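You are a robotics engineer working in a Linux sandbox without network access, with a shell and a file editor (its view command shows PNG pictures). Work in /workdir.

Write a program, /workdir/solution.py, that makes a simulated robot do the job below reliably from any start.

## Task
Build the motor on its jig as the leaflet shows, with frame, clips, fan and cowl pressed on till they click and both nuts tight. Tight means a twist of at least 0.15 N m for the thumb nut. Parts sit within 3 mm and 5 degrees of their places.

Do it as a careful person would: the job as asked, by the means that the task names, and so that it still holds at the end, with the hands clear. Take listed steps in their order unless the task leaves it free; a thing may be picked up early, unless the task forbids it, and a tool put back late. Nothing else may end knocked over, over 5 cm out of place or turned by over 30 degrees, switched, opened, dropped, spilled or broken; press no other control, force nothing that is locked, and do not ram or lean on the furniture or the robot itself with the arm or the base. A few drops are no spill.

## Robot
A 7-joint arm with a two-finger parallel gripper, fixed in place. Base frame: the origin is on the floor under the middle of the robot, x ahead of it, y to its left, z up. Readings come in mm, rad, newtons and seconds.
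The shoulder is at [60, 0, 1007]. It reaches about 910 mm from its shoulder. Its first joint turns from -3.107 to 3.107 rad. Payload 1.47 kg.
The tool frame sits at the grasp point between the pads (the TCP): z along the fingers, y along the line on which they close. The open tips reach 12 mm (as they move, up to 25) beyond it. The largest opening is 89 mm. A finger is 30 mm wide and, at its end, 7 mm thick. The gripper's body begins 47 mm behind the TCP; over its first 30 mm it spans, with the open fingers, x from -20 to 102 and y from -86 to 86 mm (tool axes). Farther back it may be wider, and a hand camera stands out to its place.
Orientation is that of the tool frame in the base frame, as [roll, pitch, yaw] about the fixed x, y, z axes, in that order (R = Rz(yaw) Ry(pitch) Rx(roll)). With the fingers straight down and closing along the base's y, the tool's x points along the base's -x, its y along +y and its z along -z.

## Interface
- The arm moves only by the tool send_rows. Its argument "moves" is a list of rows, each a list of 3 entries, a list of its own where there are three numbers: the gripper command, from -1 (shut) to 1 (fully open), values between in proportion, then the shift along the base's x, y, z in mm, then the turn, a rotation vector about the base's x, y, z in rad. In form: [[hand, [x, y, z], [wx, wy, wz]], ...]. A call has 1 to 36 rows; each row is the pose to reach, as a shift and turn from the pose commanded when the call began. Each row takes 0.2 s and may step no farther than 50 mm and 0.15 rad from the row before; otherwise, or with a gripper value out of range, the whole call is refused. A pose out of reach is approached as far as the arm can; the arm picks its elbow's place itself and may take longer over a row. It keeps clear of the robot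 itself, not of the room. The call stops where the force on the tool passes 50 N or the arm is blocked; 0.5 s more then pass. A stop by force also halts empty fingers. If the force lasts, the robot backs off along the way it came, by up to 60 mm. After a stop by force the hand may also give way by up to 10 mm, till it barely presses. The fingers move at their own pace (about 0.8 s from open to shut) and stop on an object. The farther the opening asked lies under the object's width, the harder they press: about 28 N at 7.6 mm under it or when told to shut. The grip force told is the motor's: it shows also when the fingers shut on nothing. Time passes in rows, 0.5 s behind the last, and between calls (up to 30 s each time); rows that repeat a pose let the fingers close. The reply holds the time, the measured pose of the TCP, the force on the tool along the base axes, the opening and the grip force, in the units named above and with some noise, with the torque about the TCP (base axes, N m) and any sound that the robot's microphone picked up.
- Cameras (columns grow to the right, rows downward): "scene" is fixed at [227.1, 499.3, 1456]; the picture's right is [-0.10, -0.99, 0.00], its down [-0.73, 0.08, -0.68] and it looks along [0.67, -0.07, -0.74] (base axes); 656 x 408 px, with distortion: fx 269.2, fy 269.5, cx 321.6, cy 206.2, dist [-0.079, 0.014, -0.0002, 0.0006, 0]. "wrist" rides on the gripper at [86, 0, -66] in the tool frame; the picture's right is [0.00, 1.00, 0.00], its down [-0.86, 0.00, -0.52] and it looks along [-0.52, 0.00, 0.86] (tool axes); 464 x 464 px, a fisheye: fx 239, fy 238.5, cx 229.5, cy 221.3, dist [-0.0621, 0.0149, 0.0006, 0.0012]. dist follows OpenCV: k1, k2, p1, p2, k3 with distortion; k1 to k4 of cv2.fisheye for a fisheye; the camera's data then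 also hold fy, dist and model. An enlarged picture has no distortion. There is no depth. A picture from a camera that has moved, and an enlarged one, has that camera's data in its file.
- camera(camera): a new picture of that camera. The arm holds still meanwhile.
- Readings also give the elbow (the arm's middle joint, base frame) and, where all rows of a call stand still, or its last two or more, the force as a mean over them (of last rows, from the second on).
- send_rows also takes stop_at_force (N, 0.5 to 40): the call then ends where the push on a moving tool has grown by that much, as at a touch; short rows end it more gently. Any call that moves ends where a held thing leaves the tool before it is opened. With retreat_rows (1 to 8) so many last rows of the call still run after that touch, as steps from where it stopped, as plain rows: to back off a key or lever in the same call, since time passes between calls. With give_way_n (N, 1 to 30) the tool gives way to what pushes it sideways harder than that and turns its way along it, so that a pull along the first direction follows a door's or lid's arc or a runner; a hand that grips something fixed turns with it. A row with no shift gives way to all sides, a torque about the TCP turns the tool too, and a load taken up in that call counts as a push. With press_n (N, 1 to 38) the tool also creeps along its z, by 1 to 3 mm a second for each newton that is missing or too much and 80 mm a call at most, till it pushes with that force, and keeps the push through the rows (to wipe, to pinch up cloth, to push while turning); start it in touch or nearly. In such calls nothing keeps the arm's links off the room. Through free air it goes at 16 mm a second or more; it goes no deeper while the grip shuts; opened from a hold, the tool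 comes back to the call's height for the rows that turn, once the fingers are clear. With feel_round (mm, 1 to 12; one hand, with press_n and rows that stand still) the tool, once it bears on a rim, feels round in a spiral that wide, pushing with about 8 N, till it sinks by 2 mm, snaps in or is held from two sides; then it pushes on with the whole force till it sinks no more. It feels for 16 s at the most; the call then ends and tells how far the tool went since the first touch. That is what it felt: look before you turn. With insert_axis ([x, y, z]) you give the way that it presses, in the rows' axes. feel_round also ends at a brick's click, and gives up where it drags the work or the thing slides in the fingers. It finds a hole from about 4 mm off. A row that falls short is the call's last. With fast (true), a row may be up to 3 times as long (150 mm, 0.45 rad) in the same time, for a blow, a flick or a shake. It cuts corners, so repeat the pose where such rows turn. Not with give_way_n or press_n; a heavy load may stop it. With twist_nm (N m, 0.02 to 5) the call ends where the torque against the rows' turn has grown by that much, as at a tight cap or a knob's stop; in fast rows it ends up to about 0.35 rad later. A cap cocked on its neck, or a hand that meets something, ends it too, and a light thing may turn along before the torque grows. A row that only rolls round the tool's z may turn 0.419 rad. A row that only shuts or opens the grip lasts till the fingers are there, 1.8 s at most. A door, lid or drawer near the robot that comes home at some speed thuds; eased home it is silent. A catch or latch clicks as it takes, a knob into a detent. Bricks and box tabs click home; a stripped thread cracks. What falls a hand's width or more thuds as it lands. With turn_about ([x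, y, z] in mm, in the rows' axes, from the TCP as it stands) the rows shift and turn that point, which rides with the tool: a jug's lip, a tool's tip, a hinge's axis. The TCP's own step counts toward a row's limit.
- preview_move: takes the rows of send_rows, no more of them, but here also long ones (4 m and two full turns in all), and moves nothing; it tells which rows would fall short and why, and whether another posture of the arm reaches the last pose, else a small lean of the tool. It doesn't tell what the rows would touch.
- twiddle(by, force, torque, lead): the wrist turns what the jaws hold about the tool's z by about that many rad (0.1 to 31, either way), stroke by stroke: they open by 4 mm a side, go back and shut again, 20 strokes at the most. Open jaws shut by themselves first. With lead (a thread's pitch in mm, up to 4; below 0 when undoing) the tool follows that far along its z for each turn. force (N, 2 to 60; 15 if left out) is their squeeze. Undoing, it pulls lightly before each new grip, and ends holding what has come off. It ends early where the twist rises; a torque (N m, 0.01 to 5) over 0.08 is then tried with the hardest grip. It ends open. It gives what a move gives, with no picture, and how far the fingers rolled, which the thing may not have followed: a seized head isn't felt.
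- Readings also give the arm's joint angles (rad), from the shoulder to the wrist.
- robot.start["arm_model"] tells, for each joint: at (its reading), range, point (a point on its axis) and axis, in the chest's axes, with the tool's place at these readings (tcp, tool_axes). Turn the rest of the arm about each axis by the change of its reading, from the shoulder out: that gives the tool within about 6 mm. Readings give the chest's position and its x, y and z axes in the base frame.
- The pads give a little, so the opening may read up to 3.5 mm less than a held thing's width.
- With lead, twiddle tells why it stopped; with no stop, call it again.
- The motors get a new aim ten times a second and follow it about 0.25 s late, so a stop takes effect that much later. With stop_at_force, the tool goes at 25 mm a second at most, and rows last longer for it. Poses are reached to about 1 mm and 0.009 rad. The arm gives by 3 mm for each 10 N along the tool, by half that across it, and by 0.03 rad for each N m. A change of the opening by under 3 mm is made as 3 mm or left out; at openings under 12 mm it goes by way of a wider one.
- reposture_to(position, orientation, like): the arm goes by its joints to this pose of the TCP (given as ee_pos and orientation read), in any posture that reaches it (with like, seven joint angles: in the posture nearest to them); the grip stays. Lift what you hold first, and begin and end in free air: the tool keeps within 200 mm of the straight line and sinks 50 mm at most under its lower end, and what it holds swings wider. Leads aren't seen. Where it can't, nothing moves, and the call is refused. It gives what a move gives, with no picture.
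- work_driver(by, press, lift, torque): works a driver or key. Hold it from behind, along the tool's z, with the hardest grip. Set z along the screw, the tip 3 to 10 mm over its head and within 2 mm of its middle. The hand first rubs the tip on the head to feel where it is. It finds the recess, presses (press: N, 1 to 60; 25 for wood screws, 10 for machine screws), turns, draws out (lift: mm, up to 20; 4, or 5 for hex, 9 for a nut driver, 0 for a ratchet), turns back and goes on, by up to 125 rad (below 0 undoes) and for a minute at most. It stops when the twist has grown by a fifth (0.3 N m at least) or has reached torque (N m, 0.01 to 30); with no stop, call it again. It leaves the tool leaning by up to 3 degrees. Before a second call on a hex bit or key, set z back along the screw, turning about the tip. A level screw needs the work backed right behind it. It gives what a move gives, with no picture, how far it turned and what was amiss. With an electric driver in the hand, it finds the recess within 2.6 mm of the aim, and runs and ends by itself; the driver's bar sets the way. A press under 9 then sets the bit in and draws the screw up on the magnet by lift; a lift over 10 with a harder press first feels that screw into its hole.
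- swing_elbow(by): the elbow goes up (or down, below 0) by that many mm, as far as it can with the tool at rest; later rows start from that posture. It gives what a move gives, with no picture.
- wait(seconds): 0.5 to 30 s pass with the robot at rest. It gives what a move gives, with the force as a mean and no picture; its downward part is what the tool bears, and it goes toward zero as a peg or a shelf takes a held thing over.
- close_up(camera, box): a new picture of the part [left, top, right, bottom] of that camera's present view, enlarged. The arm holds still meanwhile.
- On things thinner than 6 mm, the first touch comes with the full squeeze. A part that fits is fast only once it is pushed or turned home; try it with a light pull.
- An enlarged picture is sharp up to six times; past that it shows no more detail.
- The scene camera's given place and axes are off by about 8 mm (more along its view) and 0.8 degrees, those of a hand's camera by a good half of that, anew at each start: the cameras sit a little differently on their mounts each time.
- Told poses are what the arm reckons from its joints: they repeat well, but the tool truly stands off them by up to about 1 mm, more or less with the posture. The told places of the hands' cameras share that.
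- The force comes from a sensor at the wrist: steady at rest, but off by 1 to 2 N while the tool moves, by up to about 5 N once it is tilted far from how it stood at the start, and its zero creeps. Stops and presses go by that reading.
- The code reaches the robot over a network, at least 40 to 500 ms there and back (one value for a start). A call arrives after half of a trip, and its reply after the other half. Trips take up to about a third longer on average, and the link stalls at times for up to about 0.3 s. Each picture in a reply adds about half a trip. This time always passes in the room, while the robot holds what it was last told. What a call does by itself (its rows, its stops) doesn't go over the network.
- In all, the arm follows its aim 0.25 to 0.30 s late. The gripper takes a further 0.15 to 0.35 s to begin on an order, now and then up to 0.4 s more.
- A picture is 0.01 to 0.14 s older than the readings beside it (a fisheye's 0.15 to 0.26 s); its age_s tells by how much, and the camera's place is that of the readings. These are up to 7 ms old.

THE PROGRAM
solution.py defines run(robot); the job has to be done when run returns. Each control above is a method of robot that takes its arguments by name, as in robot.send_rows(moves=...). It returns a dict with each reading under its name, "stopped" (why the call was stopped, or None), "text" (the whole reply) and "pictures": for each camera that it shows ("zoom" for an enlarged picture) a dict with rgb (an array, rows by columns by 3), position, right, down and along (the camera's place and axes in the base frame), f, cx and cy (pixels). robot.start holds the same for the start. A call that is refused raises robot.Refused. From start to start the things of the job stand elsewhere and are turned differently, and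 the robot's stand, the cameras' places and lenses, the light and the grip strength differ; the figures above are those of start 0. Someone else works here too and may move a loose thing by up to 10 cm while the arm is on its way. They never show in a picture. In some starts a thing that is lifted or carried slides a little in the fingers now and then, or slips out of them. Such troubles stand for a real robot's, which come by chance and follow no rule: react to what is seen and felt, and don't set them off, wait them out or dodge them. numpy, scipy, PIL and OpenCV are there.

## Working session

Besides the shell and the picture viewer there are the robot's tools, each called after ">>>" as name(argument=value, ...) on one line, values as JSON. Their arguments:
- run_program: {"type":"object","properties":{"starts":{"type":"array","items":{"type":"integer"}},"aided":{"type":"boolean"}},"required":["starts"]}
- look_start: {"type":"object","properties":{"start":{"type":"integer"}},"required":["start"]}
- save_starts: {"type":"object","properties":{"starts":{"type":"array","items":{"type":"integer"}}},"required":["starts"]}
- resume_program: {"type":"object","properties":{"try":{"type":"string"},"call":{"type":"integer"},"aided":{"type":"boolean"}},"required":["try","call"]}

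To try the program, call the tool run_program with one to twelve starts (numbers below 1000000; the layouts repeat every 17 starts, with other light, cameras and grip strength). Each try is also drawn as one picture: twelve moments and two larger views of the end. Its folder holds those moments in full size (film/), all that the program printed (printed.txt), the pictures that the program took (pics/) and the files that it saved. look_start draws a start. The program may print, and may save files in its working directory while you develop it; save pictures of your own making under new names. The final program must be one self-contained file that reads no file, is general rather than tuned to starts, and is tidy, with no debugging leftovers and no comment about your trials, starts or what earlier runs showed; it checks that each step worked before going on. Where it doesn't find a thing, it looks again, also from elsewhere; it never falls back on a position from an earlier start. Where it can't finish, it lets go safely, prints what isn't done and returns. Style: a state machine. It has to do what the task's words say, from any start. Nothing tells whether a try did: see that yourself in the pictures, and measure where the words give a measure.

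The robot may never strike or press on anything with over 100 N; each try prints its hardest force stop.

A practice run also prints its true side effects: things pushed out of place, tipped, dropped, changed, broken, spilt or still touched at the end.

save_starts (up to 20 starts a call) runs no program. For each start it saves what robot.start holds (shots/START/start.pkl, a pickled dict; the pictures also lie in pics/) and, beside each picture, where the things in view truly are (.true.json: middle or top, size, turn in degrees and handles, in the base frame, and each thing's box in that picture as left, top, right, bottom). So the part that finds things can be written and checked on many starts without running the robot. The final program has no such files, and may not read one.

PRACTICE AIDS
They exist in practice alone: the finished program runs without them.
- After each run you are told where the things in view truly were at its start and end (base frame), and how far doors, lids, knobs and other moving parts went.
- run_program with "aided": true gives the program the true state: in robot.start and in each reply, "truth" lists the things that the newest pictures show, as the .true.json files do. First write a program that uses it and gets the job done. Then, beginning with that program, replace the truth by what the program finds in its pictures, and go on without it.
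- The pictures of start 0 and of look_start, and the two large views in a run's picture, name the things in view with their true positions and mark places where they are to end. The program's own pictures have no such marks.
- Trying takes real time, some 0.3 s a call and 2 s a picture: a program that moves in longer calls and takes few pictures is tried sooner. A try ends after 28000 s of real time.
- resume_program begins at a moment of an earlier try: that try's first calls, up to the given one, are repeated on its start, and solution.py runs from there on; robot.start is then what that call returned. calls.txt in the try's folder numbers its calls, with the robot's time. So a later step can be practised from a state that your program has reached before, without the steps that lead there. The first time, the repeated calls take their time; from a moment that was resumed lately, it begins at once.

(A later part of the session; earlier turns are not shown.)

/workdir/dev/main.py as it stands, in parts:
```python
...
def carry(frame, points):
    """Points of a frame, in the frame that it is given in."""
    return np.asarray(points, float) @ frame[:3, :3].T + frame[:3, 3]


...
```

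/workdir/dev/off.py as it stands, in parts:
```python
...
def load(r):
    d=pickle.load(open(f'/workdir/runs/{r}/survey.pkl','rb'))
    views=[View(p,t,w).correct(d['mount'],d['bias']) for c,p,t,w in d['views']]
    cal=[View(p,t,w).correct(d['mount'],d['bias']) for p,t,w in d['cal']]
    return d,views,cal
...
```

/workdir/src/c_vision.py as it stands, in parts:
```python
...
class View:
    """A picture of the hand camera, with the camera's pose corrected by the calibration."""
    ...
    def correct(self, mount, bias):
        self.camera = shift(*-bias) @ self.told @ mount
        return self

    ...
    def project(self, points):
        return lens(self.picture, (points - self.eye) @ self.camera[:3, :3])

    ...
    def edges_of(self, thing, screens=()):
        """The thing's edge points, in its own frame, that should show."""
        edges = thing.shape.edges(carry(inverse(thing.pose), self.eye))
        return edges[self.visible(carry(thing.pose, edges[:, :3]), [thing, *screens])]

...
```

```bash
cd /workdir; cat src/f_job.py; cat dev/t_dev.py dev/go.sh dev/lg.sh dev/ov.sh dev/build.sh dev/ed.py dev/cfg.json
```

```text
# ---------------------------------------------------------------------------------- state machine

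JIG_HEIGHT = 34.0       # of its boss over the bench
LEAFLET = np.array([[x, 155 + 0.25 * z, z - JIG_HEIGHT] for x in range(-240, 241, 10) for z in range(0, 300, 10)])


class Job:
    """Each state is a method that returns the next state."""

    def __init__(self, robot):
        self.hand = Hand(robot)
        self.jig = self.palette = None
        self.loose, self.built = [], []
        self.part = self.held = self.grasp = None

    @property
    def step(self):
        return STEPS[len(self.built)]

    @property
    def bench(self):
        return self.jig.pose[2, 3] - JIG_HEIGHT

    @property
    def motor(self):
        return [self.jig, *self.built]

    def travel(self, target, hanging=30.0, **how):
        """Goes up, across over everything in the way, and down to the target."""
        hand = self.hand
        top = max(hand.aim[2, 3], target[2, 3], self.bench + 185 + hanging)
        ways = [hand.drawn_in(shift(z=top - end[2, 3]) @ end) for end in (hand.aim, target)]
        if not hand.move(*ways, target, **how):
            raise Trouble("the arm was held up on its way")

    # ------------------------------------------------------------------------- getting its bearings

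    def find_jig(self):
        """Looks around ahead of the robot for the jig, at any height that a bench may have."""
        hand = self.hand
        high = max(hand.position[2], 1080.0)
        hand.move(shift(z=high - hand.position[2]) @ hand.aim, width=WIDEST)
        for bearing in np.array([25, 0, 50, -25, -50]) * DEG:
            hand.straighten(tool_pose([60, 0, high] + 430 * heading(bearing), bearing))
            hand.move(rest=2)
            view = hand.look_wide()
            guesses = []
            for drop in 250 * 1.05 ** np.arange(17):
                plan = Plan(view, pose(view.eye - [0, 0, drop]), drop, 3.0)
                guesses += plan.search(JIG, 25, yaws_of(JIG, 3.0), count=2)
            guesses.sort(key=lambda guess: -guess.score)
            fits = [fit([view], guess, resting(JIG, 15), reach=4) for guess in guesses[:6]]
            for guess in sorted(fits, key=lambda guess: -guess.score)[:2]:
                if guess.score > 0.5:
                    eye = guess.pose[:3, 3] + [0, 0, 300]
                    hand.move(hand.eye_at(eye, bearing_of(eye)), rest=2)
                    self.jig = self.jig_in(hand.look(guess.pose[:3, 3], 130), guess, 25)
                    if self.jig.score > 0.6:
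                        if self.jig.pose[:3, 1] @ heading(bearing_of(eye)) < 0:
                            self.jig.pose = self.jig.pose @ pose(yaw=PI)
                        return self.calibrate
        raise Trouble("the jig is nowhere to be seen")

    @staticmethod
    def jig_in(view, guess, doubt):
        """The jig as one view shows it, within doubt of the guess."""
        near = seek(view, guess, (doubt, doubt, doubt, 0, 0, 0.15 * doubt * DEG), step=doubt / 10)
        return fit([view], near, (5, 5, 8, 0.01, 0.01, 0.1), reach=3)

    def calibrate(self):
        """Views the jig from all round to learn how the camera sits on the hand and how it renders colours."""
        hand, centre = self.hand, self.jig.pose[:3, 3]
        sightings = []
        for turn, slant, distance in ((110, 25, 240), (40, 40, 230), (-30, 10, 250), (-110, 35, 230), (-60, 42, 200),
                                      (10, 20, 200)):
            yaw = bearing_of(centre) + turn * DEG
            eye = centre + distance * (np.sin(slant * DEG) * heading(yaw) + [0, 0, np.cos(slant * DEG)])
            self.travel(hand.eye_at(eye, yaw), rest=4)
            view = hand.look(carry(self.jig.pose, JIG.rims[:, :3]), 8)
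            jig = self.jig_in(view, self.jig, 14)
            if jig.score > 0.5:
                edges = view.edges_of(jig)
                sightings.append((view, edges, view.trace(jig.pose, edges, 2.5)))
        if len(sightings) < 4:
            raise Trouble("the jig does not show clearly enough to calibrate the camera")
        self.jig.pose = hand.learn_mount(sightings, upright(self.jig.pose))

        def tint(spots):
            colours = [view.colour(carry(self.jig.pose, spots), [self.jig]) for view, _, _ in sightings]
            return np.median([tint_of(colour) for colour in colours if colour is not None], axis=0)

        self.palette = Palette(tint(JIG.spots(-25, -5)), tint(JIG.spots(8, 20) - [0, 0, 9]))
        return self.touch_jig

    def touch_jig(self):
        """Feels for the jig's height, which tells how far along the hand the camera sits."""
        hand, boss = self.hand, self.jig.pose[:3, 3]
        self.travel(tool_pose(boss + [0, 0, 45], yaw_of(self.jig.pose)), width=30)
        if hand.move(shift(z=-35) @ hand.aim, stride=3, stop_at_force=3):
            raise Trouble("the jig is not at the height where it was seen")
        rise = hand.position[2] - tip_reach(hand.width) - boss[2]
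        hand.slide_mount(rise)
        self.jig.pose = shift(z=rise) @ self.jig.pose
        return self.survey

    def overlook(self, spot, distance=370.0, half=150.0):
        """A view down on the bench round a spot."""
        hand, bearing = self.hand, bearing_of(spot)
        eye, tilt = spot + [0, 0, distance] + 60 * heading(bearing), 0.0
        while hand.spare_reach(hand.eye_at(eye, bearing, tilt)) < 2 * SPARE_REACH:
            eye, tilt = eye - 15 * heading(bearing), tilt + 3 * DEG
        self.travel(hand.eye_at(eye, bearing, tilt), width=WIDEST, rest=2)
        return hand.look(spot, half)

    def survey(self):
        """Searches the bench on both sides of the jig for the parts that are still to be fitted."""
        wanted = [step.shape for step in STEPS[len(self.built):]]
        finds = []
        for x, y in ((330, -90), (300, 70), (100, 70), (110, -90), (-110, -90), (-100, 70), (-300, 70), (-330, -90)):
            spot = carry(self.jig.pose, (x, y, -JIG_HEIGHT))
            finds += candidates(self.overlook(spot), spot, 200, self.palette, dict.fromkeys(wanted))
        self.loose = sort_out(finds, wanted, self.motor)
        return self.choose

    # ------------------------------------------------------------------------------------ one part

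    def obstacles(self, part):
        others = [thing.cloud for thing in self.motor + self.loose if thing is not part]
        return np.vstack(others + [carry(self.jig.pose, LEAFLET)])

    def plan_grasp(self, part):
        """The cost, the part's turn and the hold of the best way to take a part."""
        step, hand, points = self.step, self.hand, self.obstacles(part)
        points = points[np.linalg.norm((points - part.middle)[:, :2], axis=1) < 220]
        twins = np.arange(0, 2 * PI, part.shape.period or 15 * DEG)
        turns = {0.0, step.swivel, -step.swivel} | ({PI} if part.shape.period == 2 * PI else set())
        options = []
        for twin, turn in product(twins, turns):
            for tilt in np.arange(0, 37, 2) * DEG:
                hold = step.hold(turn, tilt)
                taking, placing = upright(part.pose) @ pose(yaw=twin) @ hold, self.jig.pose @ step.seat @ hold
                if hand.spare_reach(taking) > SPARE_REACH:
                    twist = max(abs(wrist_turn(taking)), abs(wrist_turn(placing)))
                    room = clearance(taking, step.span + 14, points) if len(points) else np.inf
                    cost = 4 * max(10 - room, 0) + tilt / DEG + 3 * twist + 100 * max(twist - 140 * DEG, 0)
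                    options.append((cost, twin, hold))
                    break
        return min(options, key=lambda option: option[0], default=(np.inf, 0.0, None))

    def choose(self):
        """Picks the handiest of the loose parts that the step calls for."""
        parts = [thing for thing in self.loose if thing.shape is self.step.shape]
        if not parts:
            raise Trouble(f"no {self.step.shape.name} is to be seen")
        (cost, twin, self.grasp), self.part = min(((self.plan_grasp(part), part) for part in parts), key=lambda o: o[0][0])
        if self.grasp is None:
            raise Trouble(f"the {self.step.shape.name} is out of reach")
        self.part.pose = upright(self.part.pose) @ pose(yaw=twin)
        return self.approach

    def approach(self):
        """Hovers over the part and measures it from there."""
        hand, step, part = self.hand, self.step, self.part
        back = shift(z=-(part.shape.height - step.tips + 14))
        self.travel(part.pose @ self.grasp @ back, width=step.span + 14, rest=4)
        seen = locate(hand.look(part.bounds, 8), part, 6)
        if seen.score < 0.35:
            raise Trouble(f"the {part.shape.name} is not where it was")
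        part.pose = upright(seen.pose)
        hand.settle(part.pose @ self.grasp @ back, 0.8)
        return self.pick

    def pick(self):
        hand, step, part = self.hand, self.step, self.part
        target = part.pose @ self.grasp
        hand.move(shift(*(target[:3, 3] - hand.position)) @ hand.aim, stride=5, rest=2, stop_at_force=6)
        if np.linalg.norm(hand.position - target[:3, 3]) > 2.5:
            raise Trouble(f"the fingers met something on their way to the {part.shape.name}")
        hand.grip(0)
        if not -4.5 < hand.width - step.span < 2:
            raise Trouble(f"the fingers did not close on the {part.shape.name}")
        local = inverse(hand.pose) @ part.pose
        self.held = shift(y=-carry(local, (*step.grip, step.tips + 3))[1]) @ local
        self.loose.remove(part)
        hand.move(shift(z=50 if part.shape is ARMATURE else 20) @ hand.aim, stride=8)
        return self.bring

    def held_thing(self):
        return Thing(self.step.shape, self.hand.pose @ self.held)

    def measure_held(self):
        """Measures how the part sits in the fingers."""
        hand, thing = self.hand, self.held_thing()
        view = hand.look(thing.bounds, 7)
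        pivot = view.tool @ shift(z=tip_reach(self.step.span) - 5)
        thing = Thing(thing.shape, view.tool @ self.held)
        slack = (0.7, 0.4, 0.4, 0.007, 0.015, 0.02 if thing.shape.period else 1e-5)
        seen = fit([view], thing, slack, pivot=pivot)
        if seen.score < 0.85:
            slid = fit([view], seek(view, thing, (4, 0.8, 4, 0, 6 * DEG, 0), pivot=pivot), 2 * np.array(slack), pivot=pivot)
            seen = slid if slid.score > seen.score + 0.12 else seen
        if seen.score < 0.3:
            raise Trouble(f"the {thing.shape.name} does not show in the fingers")
        self.held = inverse(view.tool) @ seen.pose

    def bring(self):
        """Carries the part over its seat and lines it up."""
        hand, step = self.hand, self.step
        guide = next(thing for thing in self.motor if thing.shape is step.guide)
        base = self.base_of(guide)
        top = max(thing.pose[2, 3] + thing.shape.height for thing in self.motor) - base[2, 3]
        above = step.seat @ shift(z=max(step.entry + 14, top + 6 - step.seat[2, 3]))
        self.travel(base @ above @ inverse(self.held), hanging=tip_reach(step.span) + step.tips, stride=30, rest=4)
        self.measure_held()
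        screens = [thing for thing in self.motor if thing is not guide] + [self.held_thing()]
        view = hand.look(guide.bounds, 4)
        seen = locate(view, guide, 1.5, screens, turn=1.5 * DEG)
        if seen.score > 0.4:
            guide.pose = shift(*(view.reading - view.tool)[:3, 3]) @ upright(seen.pose)
        self.goal = self.base_of(guide) @ step.seat
        return self.insert

    def base_of(self, guide):
        """The jig's frame as a thing that sits on it tells."""
        if guide is self.jig:
            return guide.pose
        return upright(guide.pose) @ inverse(STEPS[self.built.index(guide)].seat)

    def above_seat(self):
        return (self.hand.pose @ self.held)[2, 3] - self.goal[2, 3]

    def sink_to(self, height, force):
        """Goes straight down till the part is that far above its seat. True unless it met something."""
        return self.hand.move(shift(z=height - self.above_seat()) @ self.hand.aim, stride=4, rest=1, stop_at_force=force)

    def insert(self):
        hand, step = self.hand, self.step
        start = shift(z=step.entry + 4) @ self.goal @ inverse(self.held)
        hand.move(start, rest=3)
        hand.settle(start)
        hand.sounds.clear()
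        self.sink_to(step.short - 1.5, 5)
        if step.shape is NUT:
            return self.fasten
        if self.above_seat() > step.near:
            hand.move(rest=2, press_n=10, feel_round=3, insert_axis=[0, 0, -1])
        if step.clicks and not hand.clicked:
            hand.move(shift(z=-8 - self.above_seat()) @ hand.aim, stride=1, rest=2, stop_at_force=15)
        if self.above_seat() > step.near:
            raise Trouble(f"the {step.shape.name} does not go in")
        return self.release

    def fasten(self):
        hand = self.hand
        for _ in range(4):
            hand.read(hand.robot.twiddle(by=25, force=20, torque=0.25, lead=1.0))
            hand.aim = hand.pose.copy()
            if self.above_seat() < 0.5:
                break
        return self.release

    def release(self):
        hand, step = self.hand, self.step
        hand.grip(step.span + 8)
        hand.move(shift(z=max(step.entry - step.short, step.shape.height - step.tips) + 12) @ hand.aim, stride=10, width=step.span + 8)
        return self.press if step.clicks and not hand.clicked else self.check

    def press(self):
        """Pushes the part home with the finger tips."""
        hand, step = self.hand, self.step
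        x, y, z = carry(self.goal, (*step.grip, step.shape.face.top))
        touch = tool_pose((x, y, z + tip_reach(step.pusher)), yaw_of(self.jig.pose) + step.side)
        hand.move(shift(z=max(hand.aim[2, 3] - touch[2, 3], 12)) @ touch, width=step.pusher, rest=3)
        hand.move(shift(z=step.short + 8) @ touch, rest=1)
        hand.move(shift(z=-2) @ touch, stride=2, stop_at_force=4)
        for force in (24, 36):
            if not hand.clicked:
                hand.move(rest=10, press_n=force)
        hand.move(shift(z=30) @ hand.aim, stride=10)
        hand.move(shift(z=step.shape.height - step.shape.face.top + 20) @ touch, stride=10)
        return self.check

    def inspect(self, thing):
        """Two close-ups of a thing on the jig: one from straight above and one aslant."""
        hand, yaw = self.hand, yaw_of(self.jig.pose)
        top = max(other.pose[2, 3] + other.shape.height for other in [thing, *self.motor])
        views = []
        for aside in (80, 0):
            eye = np.r_[thing.middle[:2], max(top + 105, thing.middle[2] + 130)] + aside * heading(yaw)
            hand.move(shift(z=max(eye[2] - 66 - hand.aim[2, 3], 0)) @ hand.aim, hand.eye_at(eye, yaw), width=WIDEST, rest=4)
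            views.append(hand.look(thing.bounds, 6))
        return views

    def check(self):
        step = self.step
        thing = Thing(step.shape, self.goal)
        views = self.inspect(thing)
        near = seek(views[1], thing, (2.4, 2.4, 0, 0, 0, 3 * DEG if step.shape.period else 0), self.motor)
        near = seek(views[0], near, (0, 0, 6, 0, 0, 0), self.motor)
        seen = fit(views, near, (2, 2, 3, 0.02, 0.02, 0.05 if step.shape.period else 1e-5), self.motor)
        self.built.append(seen)
        return self.choose if len(self.built) < len(STEPS) else None


def run(robot):
    job = Job(robot)
    state = job.find_jig
    while state:
        state = state()


# ===== dev harness =====
import pickle, time, json, os, traceback, io
np.set_printoptions(precision=2,suppress=True,linewidth=170)
_SH={k:v for k,v in list(globals().items()) if isinstance(v,Shape)}
class _P(pickle.Pickler):
    def persistent_id(s,o):
        if isinstance(o,Shape): return [k for k,v in _SH.items() if v is o][0]
        if isinstance(o,_Proxy): return 'ROBOT'
    def reducer_override(s,o):
        if type(o).__name__ in ('Thing','Hand','Palette','Job','View') and not isinstance(o,type):
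            return (dict,([('__cls',type(o).__name__),('d',o.__dict__)],))
        return NotImplemented
def _dump(o,f):
    with open(f,'wb') as h: _P(h).dump(o)
def _load(f,robot):
    class U(pickle.Unpickler):
        def persistent_load(s,k): return robot if k=='ROBOT' else _SH[k]
    memo={}
    def fix(o):
        if isinstance(o,dict) and '__cls' in o:
            if id(o) not in memo:
                c=globals()[o['__cls']]; n=c.__new__(c); memo[id(o)]=n
                n.__dict__.update({k:fix(v) for k,v in o['d'].items()})
            return memo[id(o)]
        if isinstance(o,list): return [fix(x) for x in o]
        if isinstance(o,tuple): return tuple(fix(x) for x in o)
        return o
    root=U(open(f,'rb')).load()
    return fix(root)
_LOG=None
def log(*a):
    print(*a,file=_LOG,flush=True)
class _Proxy:
    def __init__(s,r): s.r=r; s.n=0; s.start=r.start; s.Refused=r.Refused; s.job=None
    def __getattr__(s,name):
        f=getattr(s.r,name)
        def g(**kw):
            s.n+=1
            rep=f(**kw)
            if 'ee_pos' in rep and name not in('camera','close_up'):
                k={a:b for a,b in kw.items() if a not in('moves','like','orientation','position')}
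                p=np.array(rep['ee_pos'])
                if s.job and s.job.jig and s.job.palette: p=carry(inverse(s.job.jig.pose),p)
                known=('time_s','ee_pos','orientation','wrist_force','moment','opening','grasp_force','joint angles','elbow','chest','joints allow','mean force')
                extra=[l for l in rep['text'].splitlines() if not l.startswith(known)]
                extra=[l[:17] if l.startswith('stopped in row') and 'as much as was asked' in l else l for l in extra]
                k={a[:4]:b for a,b in k.items()}
                log(f"   #{s.n} {name if name!='send_rows' else len(kw['moves'])} {k or ''} t{rep['time_s']:.0f} p{p.round(1)} F{np.array(rep['wrist_force'])} w{rep['opening']}",*extra)
            return rep
        return g
_fit=fit; _R=None; _quiet=[False]; _cnt=[0]; _scores=[]
def fit(views,thing,slack,screens=(),pivot=None,reach=1.2):
    r=_fit(views,thing,slack,screens,pivot,reach)
    _scores.append(round(r.score,2))
    if not _quiet[0]:
      job=_R.job
      for v in views:
        _cnt[0]+=1
        im=cv2.resize(v.picture['rgb'][...,::-1],None,fx=1.5,fy=1.5,interpolation=cv2.INTER_CUBIC)
        im=(np.clip(im/np.percentile(im,99.5),0,1)**0.75*255).astype(np.uint8).copy()
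        e=v.edges_of(r,screens)
        for p in (v.project(carry(r.pose,e[:,:3])) if len(e) else []): cv2.circle(im,(int((p[0]+.5)*1.5),int((p[1]+.5)*1.5)),1,(0,0,255),-1)
        nm=f"ov/{_R.n:04d}_{_cnt[0]%10}_{r.shape.name.replace(' ','')[:8]}.jpg"; cv2.imwrite(nm,im)
      L=inverse(job.jig.pose)@r.pose
      log(f"   fit {nm[3:-4]} s{r.score:.2f} n{len(e)} J{L[:3,3]} yaw{yaw_of(L)/DEG:.1f} up{L[:2,2]/DEG}")
    return r
_seen=Hand.seen
def _seen2(self,picture):
    v=_seen(self,picture)
    if self.robot.job.palette: pickle.dump(dict(picture=picture,tool=v.tool,width=v.width,reading=v.reading,mount=self.mount,bias=self.bias),open(f'views/{self.robot.n:04d}.pkl','wb'))
    return v
Hand.seen=_seen2
def run(robot):
    global _LOG,_R
    _LOG=open('log.txt','w')
    for d in('ov','views','st'): os.makedirs(d,exist_ok=True)
    cfg=json.load(open('/workdir/dev/cfg.json'))
    _R=R=_Proxy(robot)
    if robot.start['time_s']>1:
        job,name,R.n=_load(cfg['state'],R); state=getattr(job,cfg.get('goto') or name)
    else:
        job=Job(R); state=job.find_jig
    R.job=job; t0=time.time(); last=None
    while state:
        name=state.__name__
        if name in('choose','bring','insert','release','check','fasten','survey','push'): _dump((job,name,R.n),f'st/{R.n:04d}_{len(job.built)}_{name}.pkl')
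        if len(job.built)>=cfg.get('until',99): break
        log(f"== {len(job.built)} {job.step.shape.name if len(job.built)<len(STEPS) else ''} {name} call {R.n} real {time.time()-t0:.0f}")
        _quiet[0]=name in('find_jig','calibrate','survey','search')
        held=None if job.held is None else job.held.copy()
        try: state=job.advance(state) if hasattr(job,'advance') else state()
        except Exception as e:
            log(traceback.format_exc()[-900:]); print('EXC',name,repr(e)); break
        if name=='calibrate': log('cal',_scores[-8:])
        if name=='touch_jig': log('jig',job.jig.pose[:3,3],yaw_of(job.jig.pose)/DEG,'mount',job.hand.mount[:3,3],turn_of(job.hand.mount)/DEG)
        if name in('survey','search'): log(' | '.join(f"{t.shape.name[:7]} {t.score:.2f} {t.middle[:2].round()}" for t in job.loose))
        if name=='choose' and job.grasp is not None:
            T=job.part.pose@job.grasp; log(f"   grasp at {T[:3,3]} wrist {wrist_turn(T)/DEG:.0f} tilt {180-tilt_of(T)/DEG:.0f} room {clearance(T,job.step.span+14,job.obstacles(job.part)):.0f}")
        if name=='bring' and held is not None and job.held is not None:
            c=(*job.step.grip,job.step.tips+3); log('   slip',carry(job.held,c)-carry(held,c),turn_of(job.held@inverse(held))/DEG)
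    print('built',len(job.built),'real',round(time.time()-t0))
#!/bin/bash
# go.sh run pattern until [goto]
cd /workdir; f=$(ls runs/$1*/st/*$2* | tail -1); echo "{\"until\":$3,\"state\":\"/workdir/$f\",\"goto\":\"$4\"}" > dev/cfg.json; echo $f; dev/build.sh t_dev.py
#!/bin/bash
cd /workdir; sed -n "/${2:-==}/,\$p" runs/$1*/log.txt | cut -c1-${3:-230} | grep -v -E "^   #[0-9]+ [0-9]+  t.*w[0-9.]+$|^== .* (approach|pick|release|check|bring|choose)|^  File|^    |^Traceback"
#!/bin/bash
# ov.sh run from to [cols scale]
cd /workdir; f=$(ls runs/$1*/ov/* | awk -F/ -v a=$2 -v b=$3 '{n=substr($NF,1,4)+0; if(n>=a&&n<=b)print}')
python3 dev/mont.py pics/m.png ${4:-4} ${5:-0.55} $f
#!/bin/bash
cd /workdir
cat src/[a-z]_*.py > dev/main.py
if [ -n "$1" ]; then cat dev/main.py dev/$1 > solution.py; else cp dev/main.py solution.py; fi
python3 -m py_compile solution.py
def sub(p,*pairs):
    p='/workdir/'+p; s=open(p).read()
    for a,b in zip(pairs[::2],pairs[1::2]):
        assert s.count(a)>=1,(p,a[:70])
        s=s.replace(a,b)
    open(p,'w').write(s)
def between(p,a,b,new):
    p='/workdir/'+p; s=open(p).read()
    i=s.index(a); j=s.index(b,i) if b else len(s)
    open(p,'w').write(s[:i]+new+s[j:])
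{"until":15,"state":"/workdir/runs/014_start0/st/0199_9_choose.pkl","goto":""}
```

```bash
cd /workdir; dev/lg.sh 015 '== 13' ; ls runs; cat dev/off.py
```

```text
   grasp at [799.89 160.42 783.77] wrist -27 tilt 12 room 14
   fit 0281_1_bearing s0.96 n141 J[216.49  80.24 -15.35] yaw-60.2 up[0.02 0.02]
   #282 7 {'stop': 6} t600 p[212.   77.5   9.9] F[0.2 0.5 0. ] w39.9
   fit 0286_2_bearing s0.98 n131 J[  2.97   1.63 143.41] yaw0.1 up[0.18 0.23]
   fit 0287_3_armature s0.68 n117 J[  3.98   1.35 -16.41] yaw-0.0 up[-1.64 -0.2 ]
   slip [-0.05 -0.23 -0.03] [ 0.06 -0.    0.  ]
== 13 bearing insert call 287 real 95
   #289 11 {'stop': 5} t612 p[  4.3  -3.5 152. ] F[0.4 0.8 0.3] w25.7 stopped in row 5:
   #290 2 {'pres': 10, 'feel': 3, 'inse': [0, 0, -1]} t630 p[  6.7  -1.5 152.1] F[-0.4  0.7  8.7] w25.7 the tool went since the first touch: [2.2, -0.7, 0.0]
<run_path>.Trouble: the bearing does not go in

002_start6
003_start4
004_start4
005_start4
006_start4
007_start4
008_start2
009_start0
009_start11
009_start12
009_start7
010_start0
011_start0
012_start0
013_start0
014_start0
015_start0
import sys,pickle,json,glob,time
sys.path.insert(0,'/workdir/dev')
from main import *
np.set_printoptions(precision=2,suppress=True,linewidth=170)
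NAMES={'drive end shield':DRIVE_SHIELD,'fan end shield':FAN_SHIELD,'small ball bearing':BEARING,'curved magnet':MAGNET,'small armature':ARMATURE,'brush plate':BRUSH_PLATE,
 'small carbon brush':BRUSH,'spacer sleeve':SLEEVE,'thumb nut':NUT,'brush clip':CLIP,'motor frame':FRAME}
def shape_of(n):
    if n in NAMES: return NAMES[n]
    if 'cowl' in n: return COWL
    if 'fan' in n: return FAN
def truth(s):
    out=[]
    for f in glob.glob(f'/workdir/shots/{s%17}/pics/*.true.json'):
        for t in json.load(open(f))['things']:
            sh=shape_of(t['name'])
            if sh is None: continue
            P=pose((*t['centre'][:2],t['foot_top_z'][0]),t['yaw']*DEG)
            if sh is MAGNET: P=P@shift(y=-17.6)
            if not any(o.shape is sh and gap(o.pose,P)<3 for o in out): out.append(Thing(sh,P))
    return out
def load(r):
    d=pickle.load(open(f'/workdir/runs/{r}/survey.pkl','rb'))
    views=[View(p,t,w).correct(d['mount'],d['bias']) for c,p,t,w in d['views']]
    cal=[View(p,t,w).correct(d['mount'],d['bias']) for p,t,w in d['cal']]
    return d,views,cal
RUNS=['008_start2','009_start0','009_start7','009_start11','009_start12']
def draw(view,things,k=2):
    im=cv2.resize(view.picture['rgb'][...,::-1],None,fx=k,fy=k,interpolation=cv2.INTER_CUBIC)
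    im=np.clip(im*(200/np.percentile(im,99)),0,255).astype(np.uint8).copy()
    for t in things:
        e=view.edges_of(t)
        if len(e)==0: continue
        for p in view.project(carry(t.pose,e[:,:3])):
            cv2.circle(im,(int((p[0]+.5)*k),int((p[1]+.5)*k)),0 if k<2 else 1,(0,0,255),-1)
    return im
```

View /workdir/pics/m.png

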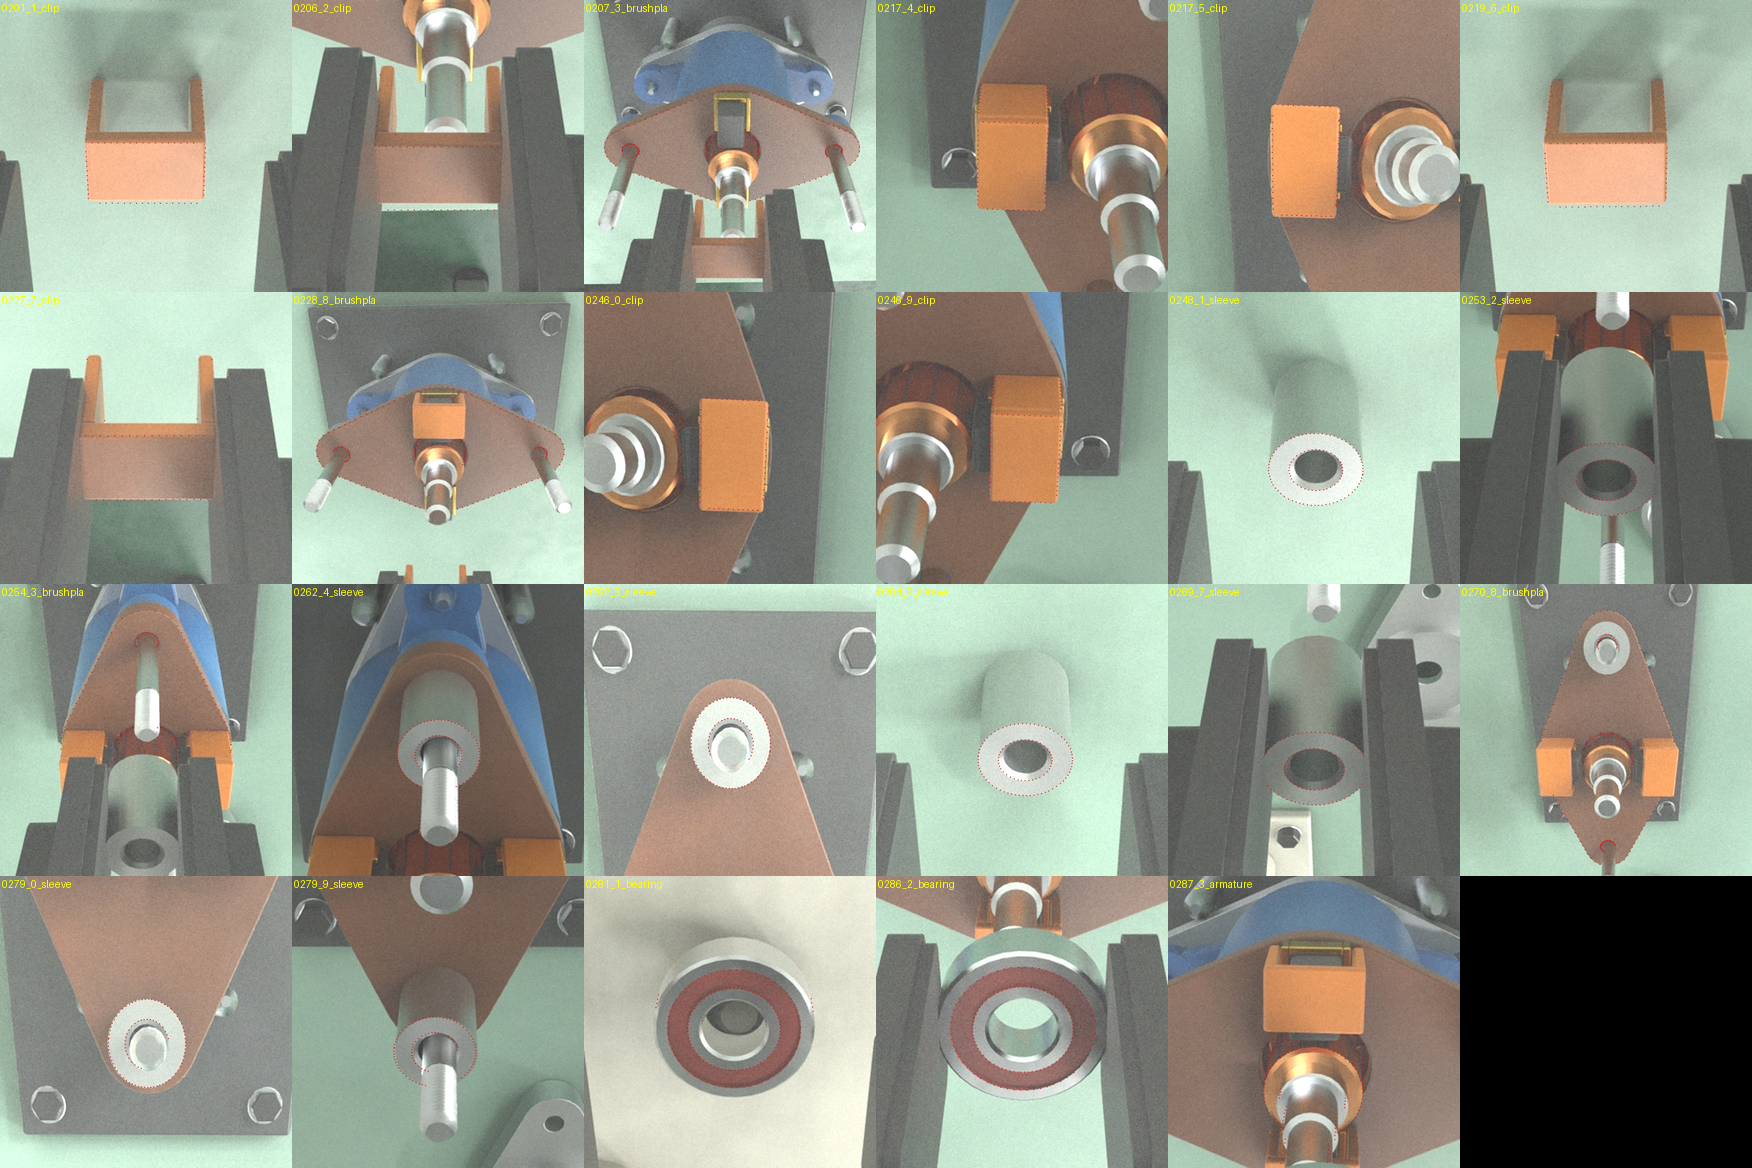

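```bash
cd /workdir; for r in 012 013 014 015; do echo $r; grep -E "fit .*(armature|brush|magnet|clip)" runs/$r*/log.txt | cut -c1-110; done; ls runs/013*/views | tr '\n' ' '
```

```text
012
   fit 0103_3_magnet s0.68 n157 J[-399.73  -43.18  -32.88] yaw-16.3 up[-0.  -0.1]
   fit 0111_4_magnet s0.68 n116 J[ 0.5  -0.97 84.85] yaw-1.4 up[-0.96 -0.33]
   fit 0123_6_magnet s0.78 n107 J[-2.15  0.42 16.55] yaw-2.3 up[ 0.65 -0.16]
   fit 0125_7_magnet s0.66 n158 J[-292.78   -7.35  -32.99] yaw-137.7 up[-0.06  0.  ]
   fit 0134_8_magnet s0.58 n116 J[-6.75 -1.02 83.35] yaw179.7 up[7.99 0.6 ]
013
   fit 0104_2_magnet s0.55 n173 J[-399.32  -43.62  -33.18] yaw-16.2 up[ 0.02 -0.05]
   fit 0112_3_magnet s0.59 n135 J[ 0.27  1.57 66.69] yaw-0.4 up[-0.22 -0.74]
   fit 0112_4_magnet s0.72 n136 J[ 1.59  1.79 65.49] yaw-0.6 up[-0.66 -1.26]
   fit 0122_6_magnet s0.66 n117 J[ 0.35 -0.01 14.56] yaw1.0 up[ 0.27 -0.2 ]
   fit 0124_7_magnet s0.68 n173 J[-293.12   -8.16  -33.43] yaw-136.5 up[-0.04  0.05]
   fit 0131_8_magnet s0.65 n135 J[ 0.88  1.98 67.04] yaw-179.2 up[-1.43 -0.03]
   fit 0131_9_magnet s0.64 n136 J[ 1.16  1.98 67.11] yaw-179.3 up[-1.64 -0.01]
   fit 0139_1_magnet s0.69 n113 J[-1.35  1.24 12.91] yaw179.4 up[ 0.9 -0. ]
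   fit 0141_2_armature s0.61 n199 J[-325.94   49.91  -25.01] yaw44.8 up[-0.16 -0.04]
   fit 0147_3_armature s0.69 n136 J[ 0.67  0.66 66.88] yaw0.1 up[-0.12  0.22]
   fit 0147_4_armature s0.67 n136 J[ 0.91  0.65 66.53] yaw0.1 up[-0.4   0.22]
014
   fit 0155_1_armature s0.72 n156 J[  3.42   1.36 -16.3 ] yaw-0.0 up[-1.77 -0.18]
   fit 0157_2_brushpla s0.75 n226 J[297.01  79.51 -15.83] yaw-0.0 up[-0.03  0.  ]
   fit 0162_3_brushpla s0.59 n212 J[ -0.1    0.79 143.07] yaw-0.0 up[ 0.18 -0.31]
   fit 0162_4_brushpla s0.58 n213 J[  0.09   0.7  142.29] yaw-0.1 up[2.   0.28]
   fit 0169_6_brushpla s0.57 n174 J[ 0.4   0.71 70.35] yaw-0.2 up[ 2.15 -0.4 ]
   fit 0171_7_brush s0.90 n82 J[ 110.62 -135.35  -33.59] yaw-23.7 up[ 0. -0.]
   fit 0177_8_brush s0.97 n29 J[  0.2   18.05 103.1 ] yaw-0.4 up[ 0.19 -2.28]
   fit 0178_9_brushpla s0.62 n109 J[-0.26  0.08 70.41] yaw-2.6 up[ 1.95 -0.41]
   fit 0185_0_brush s0.89 n63 J[ 0.21 18.83 76.76] yaw-1.5 up[-0.01  0.43]
   fit 0187_1_brush s0.86 n83 J[ 174.1  -174.45  -33.32] yaw-159.2 up[-0.01 -0.05]
   fit 0192_2_brush s0.60 n58 J[ -0.43 -17.68 103.36] yaw178.1 up[-0.42 -0.12]
   fit 0192_3_brush s0.69 n53 J[ -0.27 -15.47 105.12] yaw179.3 up[-1.37 -3.52]
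   fit 0193_4_brushpla s0.77 n161 J[ 0.41  0.88 70.18] yaw-1.0 up[ 0.02 -0.03]
   fit 0199_5_brush s0.86 n21 J[  1.6  -17.05  72.49] yaw178.8 up[-0.08  0.  ]
015
   fit 0201_1_clip s0.77 n74 J[  37.41 -159.35  -33.18] yaw8.3 up[ 0.   -0.07]
   fit 0206_2_clip s0.92 n37 J[  0.07  19.77 136.93] yaw-0.9 up[-0.17  2.  ]
   fit 0207_3_brushpla s0.73 n148 J[ 0.19  0.24 69.83] yaw-1.2 up[-0.04 -0.18]
   fit 0217_5_clip s0.82 n60 J[ 1.23 21.48 76.72] yaw-1.3 up[0.77 0.12]
   fit 0219_6_clip s0.80 n74 J[ 188.55 -119.03  -33.12] yaw-167.4 up[ 0.01 -0.06]
   fit 0227_7_clip s0.92 n38 J[  0.05 -17.32 136.14] yaw179.4 up[ 0.25 -1.41]
   fit 0228_8_brushpla s0.77 n146 J[ 0.96  0.68 70.03] yaw-1.0 up[0.03 0.03]
   fit 0246_0_clip s0.74 n57 J[  0.27 -19.33  76.3 ] yaw178.0 up[0.63 0.31]
   fit 0254_3_brushpla s0.61 n97 J[ 0.53  1.12 69.82] yaw-1.2 up[0.1  0.01]
   fit 0270_8_brushpla s0.62 n149 J[ 0.88  1.41 70.26] yaw-1.0 up[0. 0.]
   fit 0287_3_armature s0.68 n117 J[  3.98   1.35 -16.41] yaw-0.0 up[-1.64 -0.2 ]
0101.pkl 0104.pkl 0112.pkl 0113.pkl 0122.pkl 0124.pkl 0131.pkl 0132.pkl 0139.pkl 0141.pkl 0147.pkl 0148.pkl 
```

```bash
cd /workdir; cat >> dev/off.py <<'EOF'
def V(run,n):
    f=glob.glob(f'/workdir/runs/{run}_*/views/{n:04d}.pkl')[0]
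    d=pickle.load(open(f,'rb')); v=View(d['picture'],d['tool'],d['width']).correct(d['mount'],d['bias']); v.reading=d['reading']; v.name=f'{run}:{n}'
    return v
def state(run,pat=''):
    import main
    f=sorted(glob.glob(f'/workdir/runs/{run}_*/st/*{pat}*'))[-1]
    class U(pickle.Unpickler):
        def persistent_load(s,k): return None if k=='ROBOT' else getattr(main,k)
    memo={}
    def fix(o):
        if isinstance(o,dict) and '__cls' in o:
            if id(o) not in memo:
                c=getattr(main,o['__cls']); n=c.__new__(c); memo[id(o)]=n
                n.__dict__.update({k:fix(v) for k,v in o['d'].items()})
            return memo[id(o)]
        if isinstance(o,list): return [fix(x) for x in o]
        if isinstance(o,tuple): return tuple(fix(x) for x in o)
        return o
    return fix(U(open(f,'rb')).load())[0]
def show(items,cols=3,k=1.4,out='/workdir/pics/m.png',screens=()):
    ims=[]
    for it in items:
        v,things=it if isinstance(it,tuple) else (it,[])
        im=cv2.resize(v.picture['rgb'][...,::-1],None,fx=k,fy=k,interpolation=cv2.INTER_CUBIC)
        im=(np.clip(im/np.percentile(im,99.5),0,1)**0.7*255).astype(np.uint8).copy()
        for t in things:
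            if isinstance(t,Thing):
                e=v.edges_of(t,screens); pts=carry(t.pose,e[:,:3]) if len(e) else []
            else: pts=t
            for p in (v.project(pts) if len(pts) else []): cv2.circle(im,(int((p[0]+.5)*k),int((p[1]+.5)*k)),1,(0,0,255),-1)
        cv2.putText(im,v.name,(3,14),0,0.5,(0,255,255),1); ims.append(im)
    while len(ims)%cols: ims.append(0*ims[0])
    cv2.imwrite(out,np.vstack([np.hstack(ims[i:i+cols]) for i in range(0,len(ims),cols)]))
EOF
dev/build.sh t_dev.py; ls runs/014*/views runs/015*/views | tr '\n' ' '; cd dev; python3 -c "
from off import *
show([V('013',141),V('013',147),V('013',148),V('014',153),V('014',155),V('015',217)],3,1.3)"
```

```text
runs/014_start0/views: 0155.pkl 0157.pkl 0162.pkl 0163.pkl 0169.pkl 0171.pkl 0177.pkl 0178.pkl 0185.pkl 0187.pkl 0192.pkl 0193.pkl 0199.pkl  runs/015_start0/views: 0201.pkl 0206.pkl 0207.pkl 0215.pkl 0217.pkl 0219.pkl 0227.pkl 0228.pkl 0244.pkl 0246.pkl 0248.pkl 0253.pkl 0254.pkl 0260.pkl 0262.pkl 0264.pkl 0269.pkl 0270.pkl 0277.pkl 0279.pkl 0281.pkl 0286.pkl 0287.pkl Traceback (most recent call last):
  File "<string>", line 3, in <module>
    show([V('013',141),V('013',147),V('013',148),V('014',153),V('014',155),V('015',217)],3,1.3)
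                                                 ~^^^^^^^^^^^
  File "/workdir/dev/off.py", line 37, in V
    f=glob.glob(f'/workdir/runs/{run}_*/views/{n:04d}.pkl')[0]
      ~~~~~~~~~~~~~~~~~~~~~~~~~~~~~~~~~~~~~~~~~~~~~~~~~~~~~^^^
IndexError: list index out of range
```

```bash
cd /workdir/dev; python3 -c "
from off import *
show([V('013',141),V('013',147),V('013',148),V('014',155),V('015',215),V('015',217)],3,1.3)"
```

```text
(no output)
```

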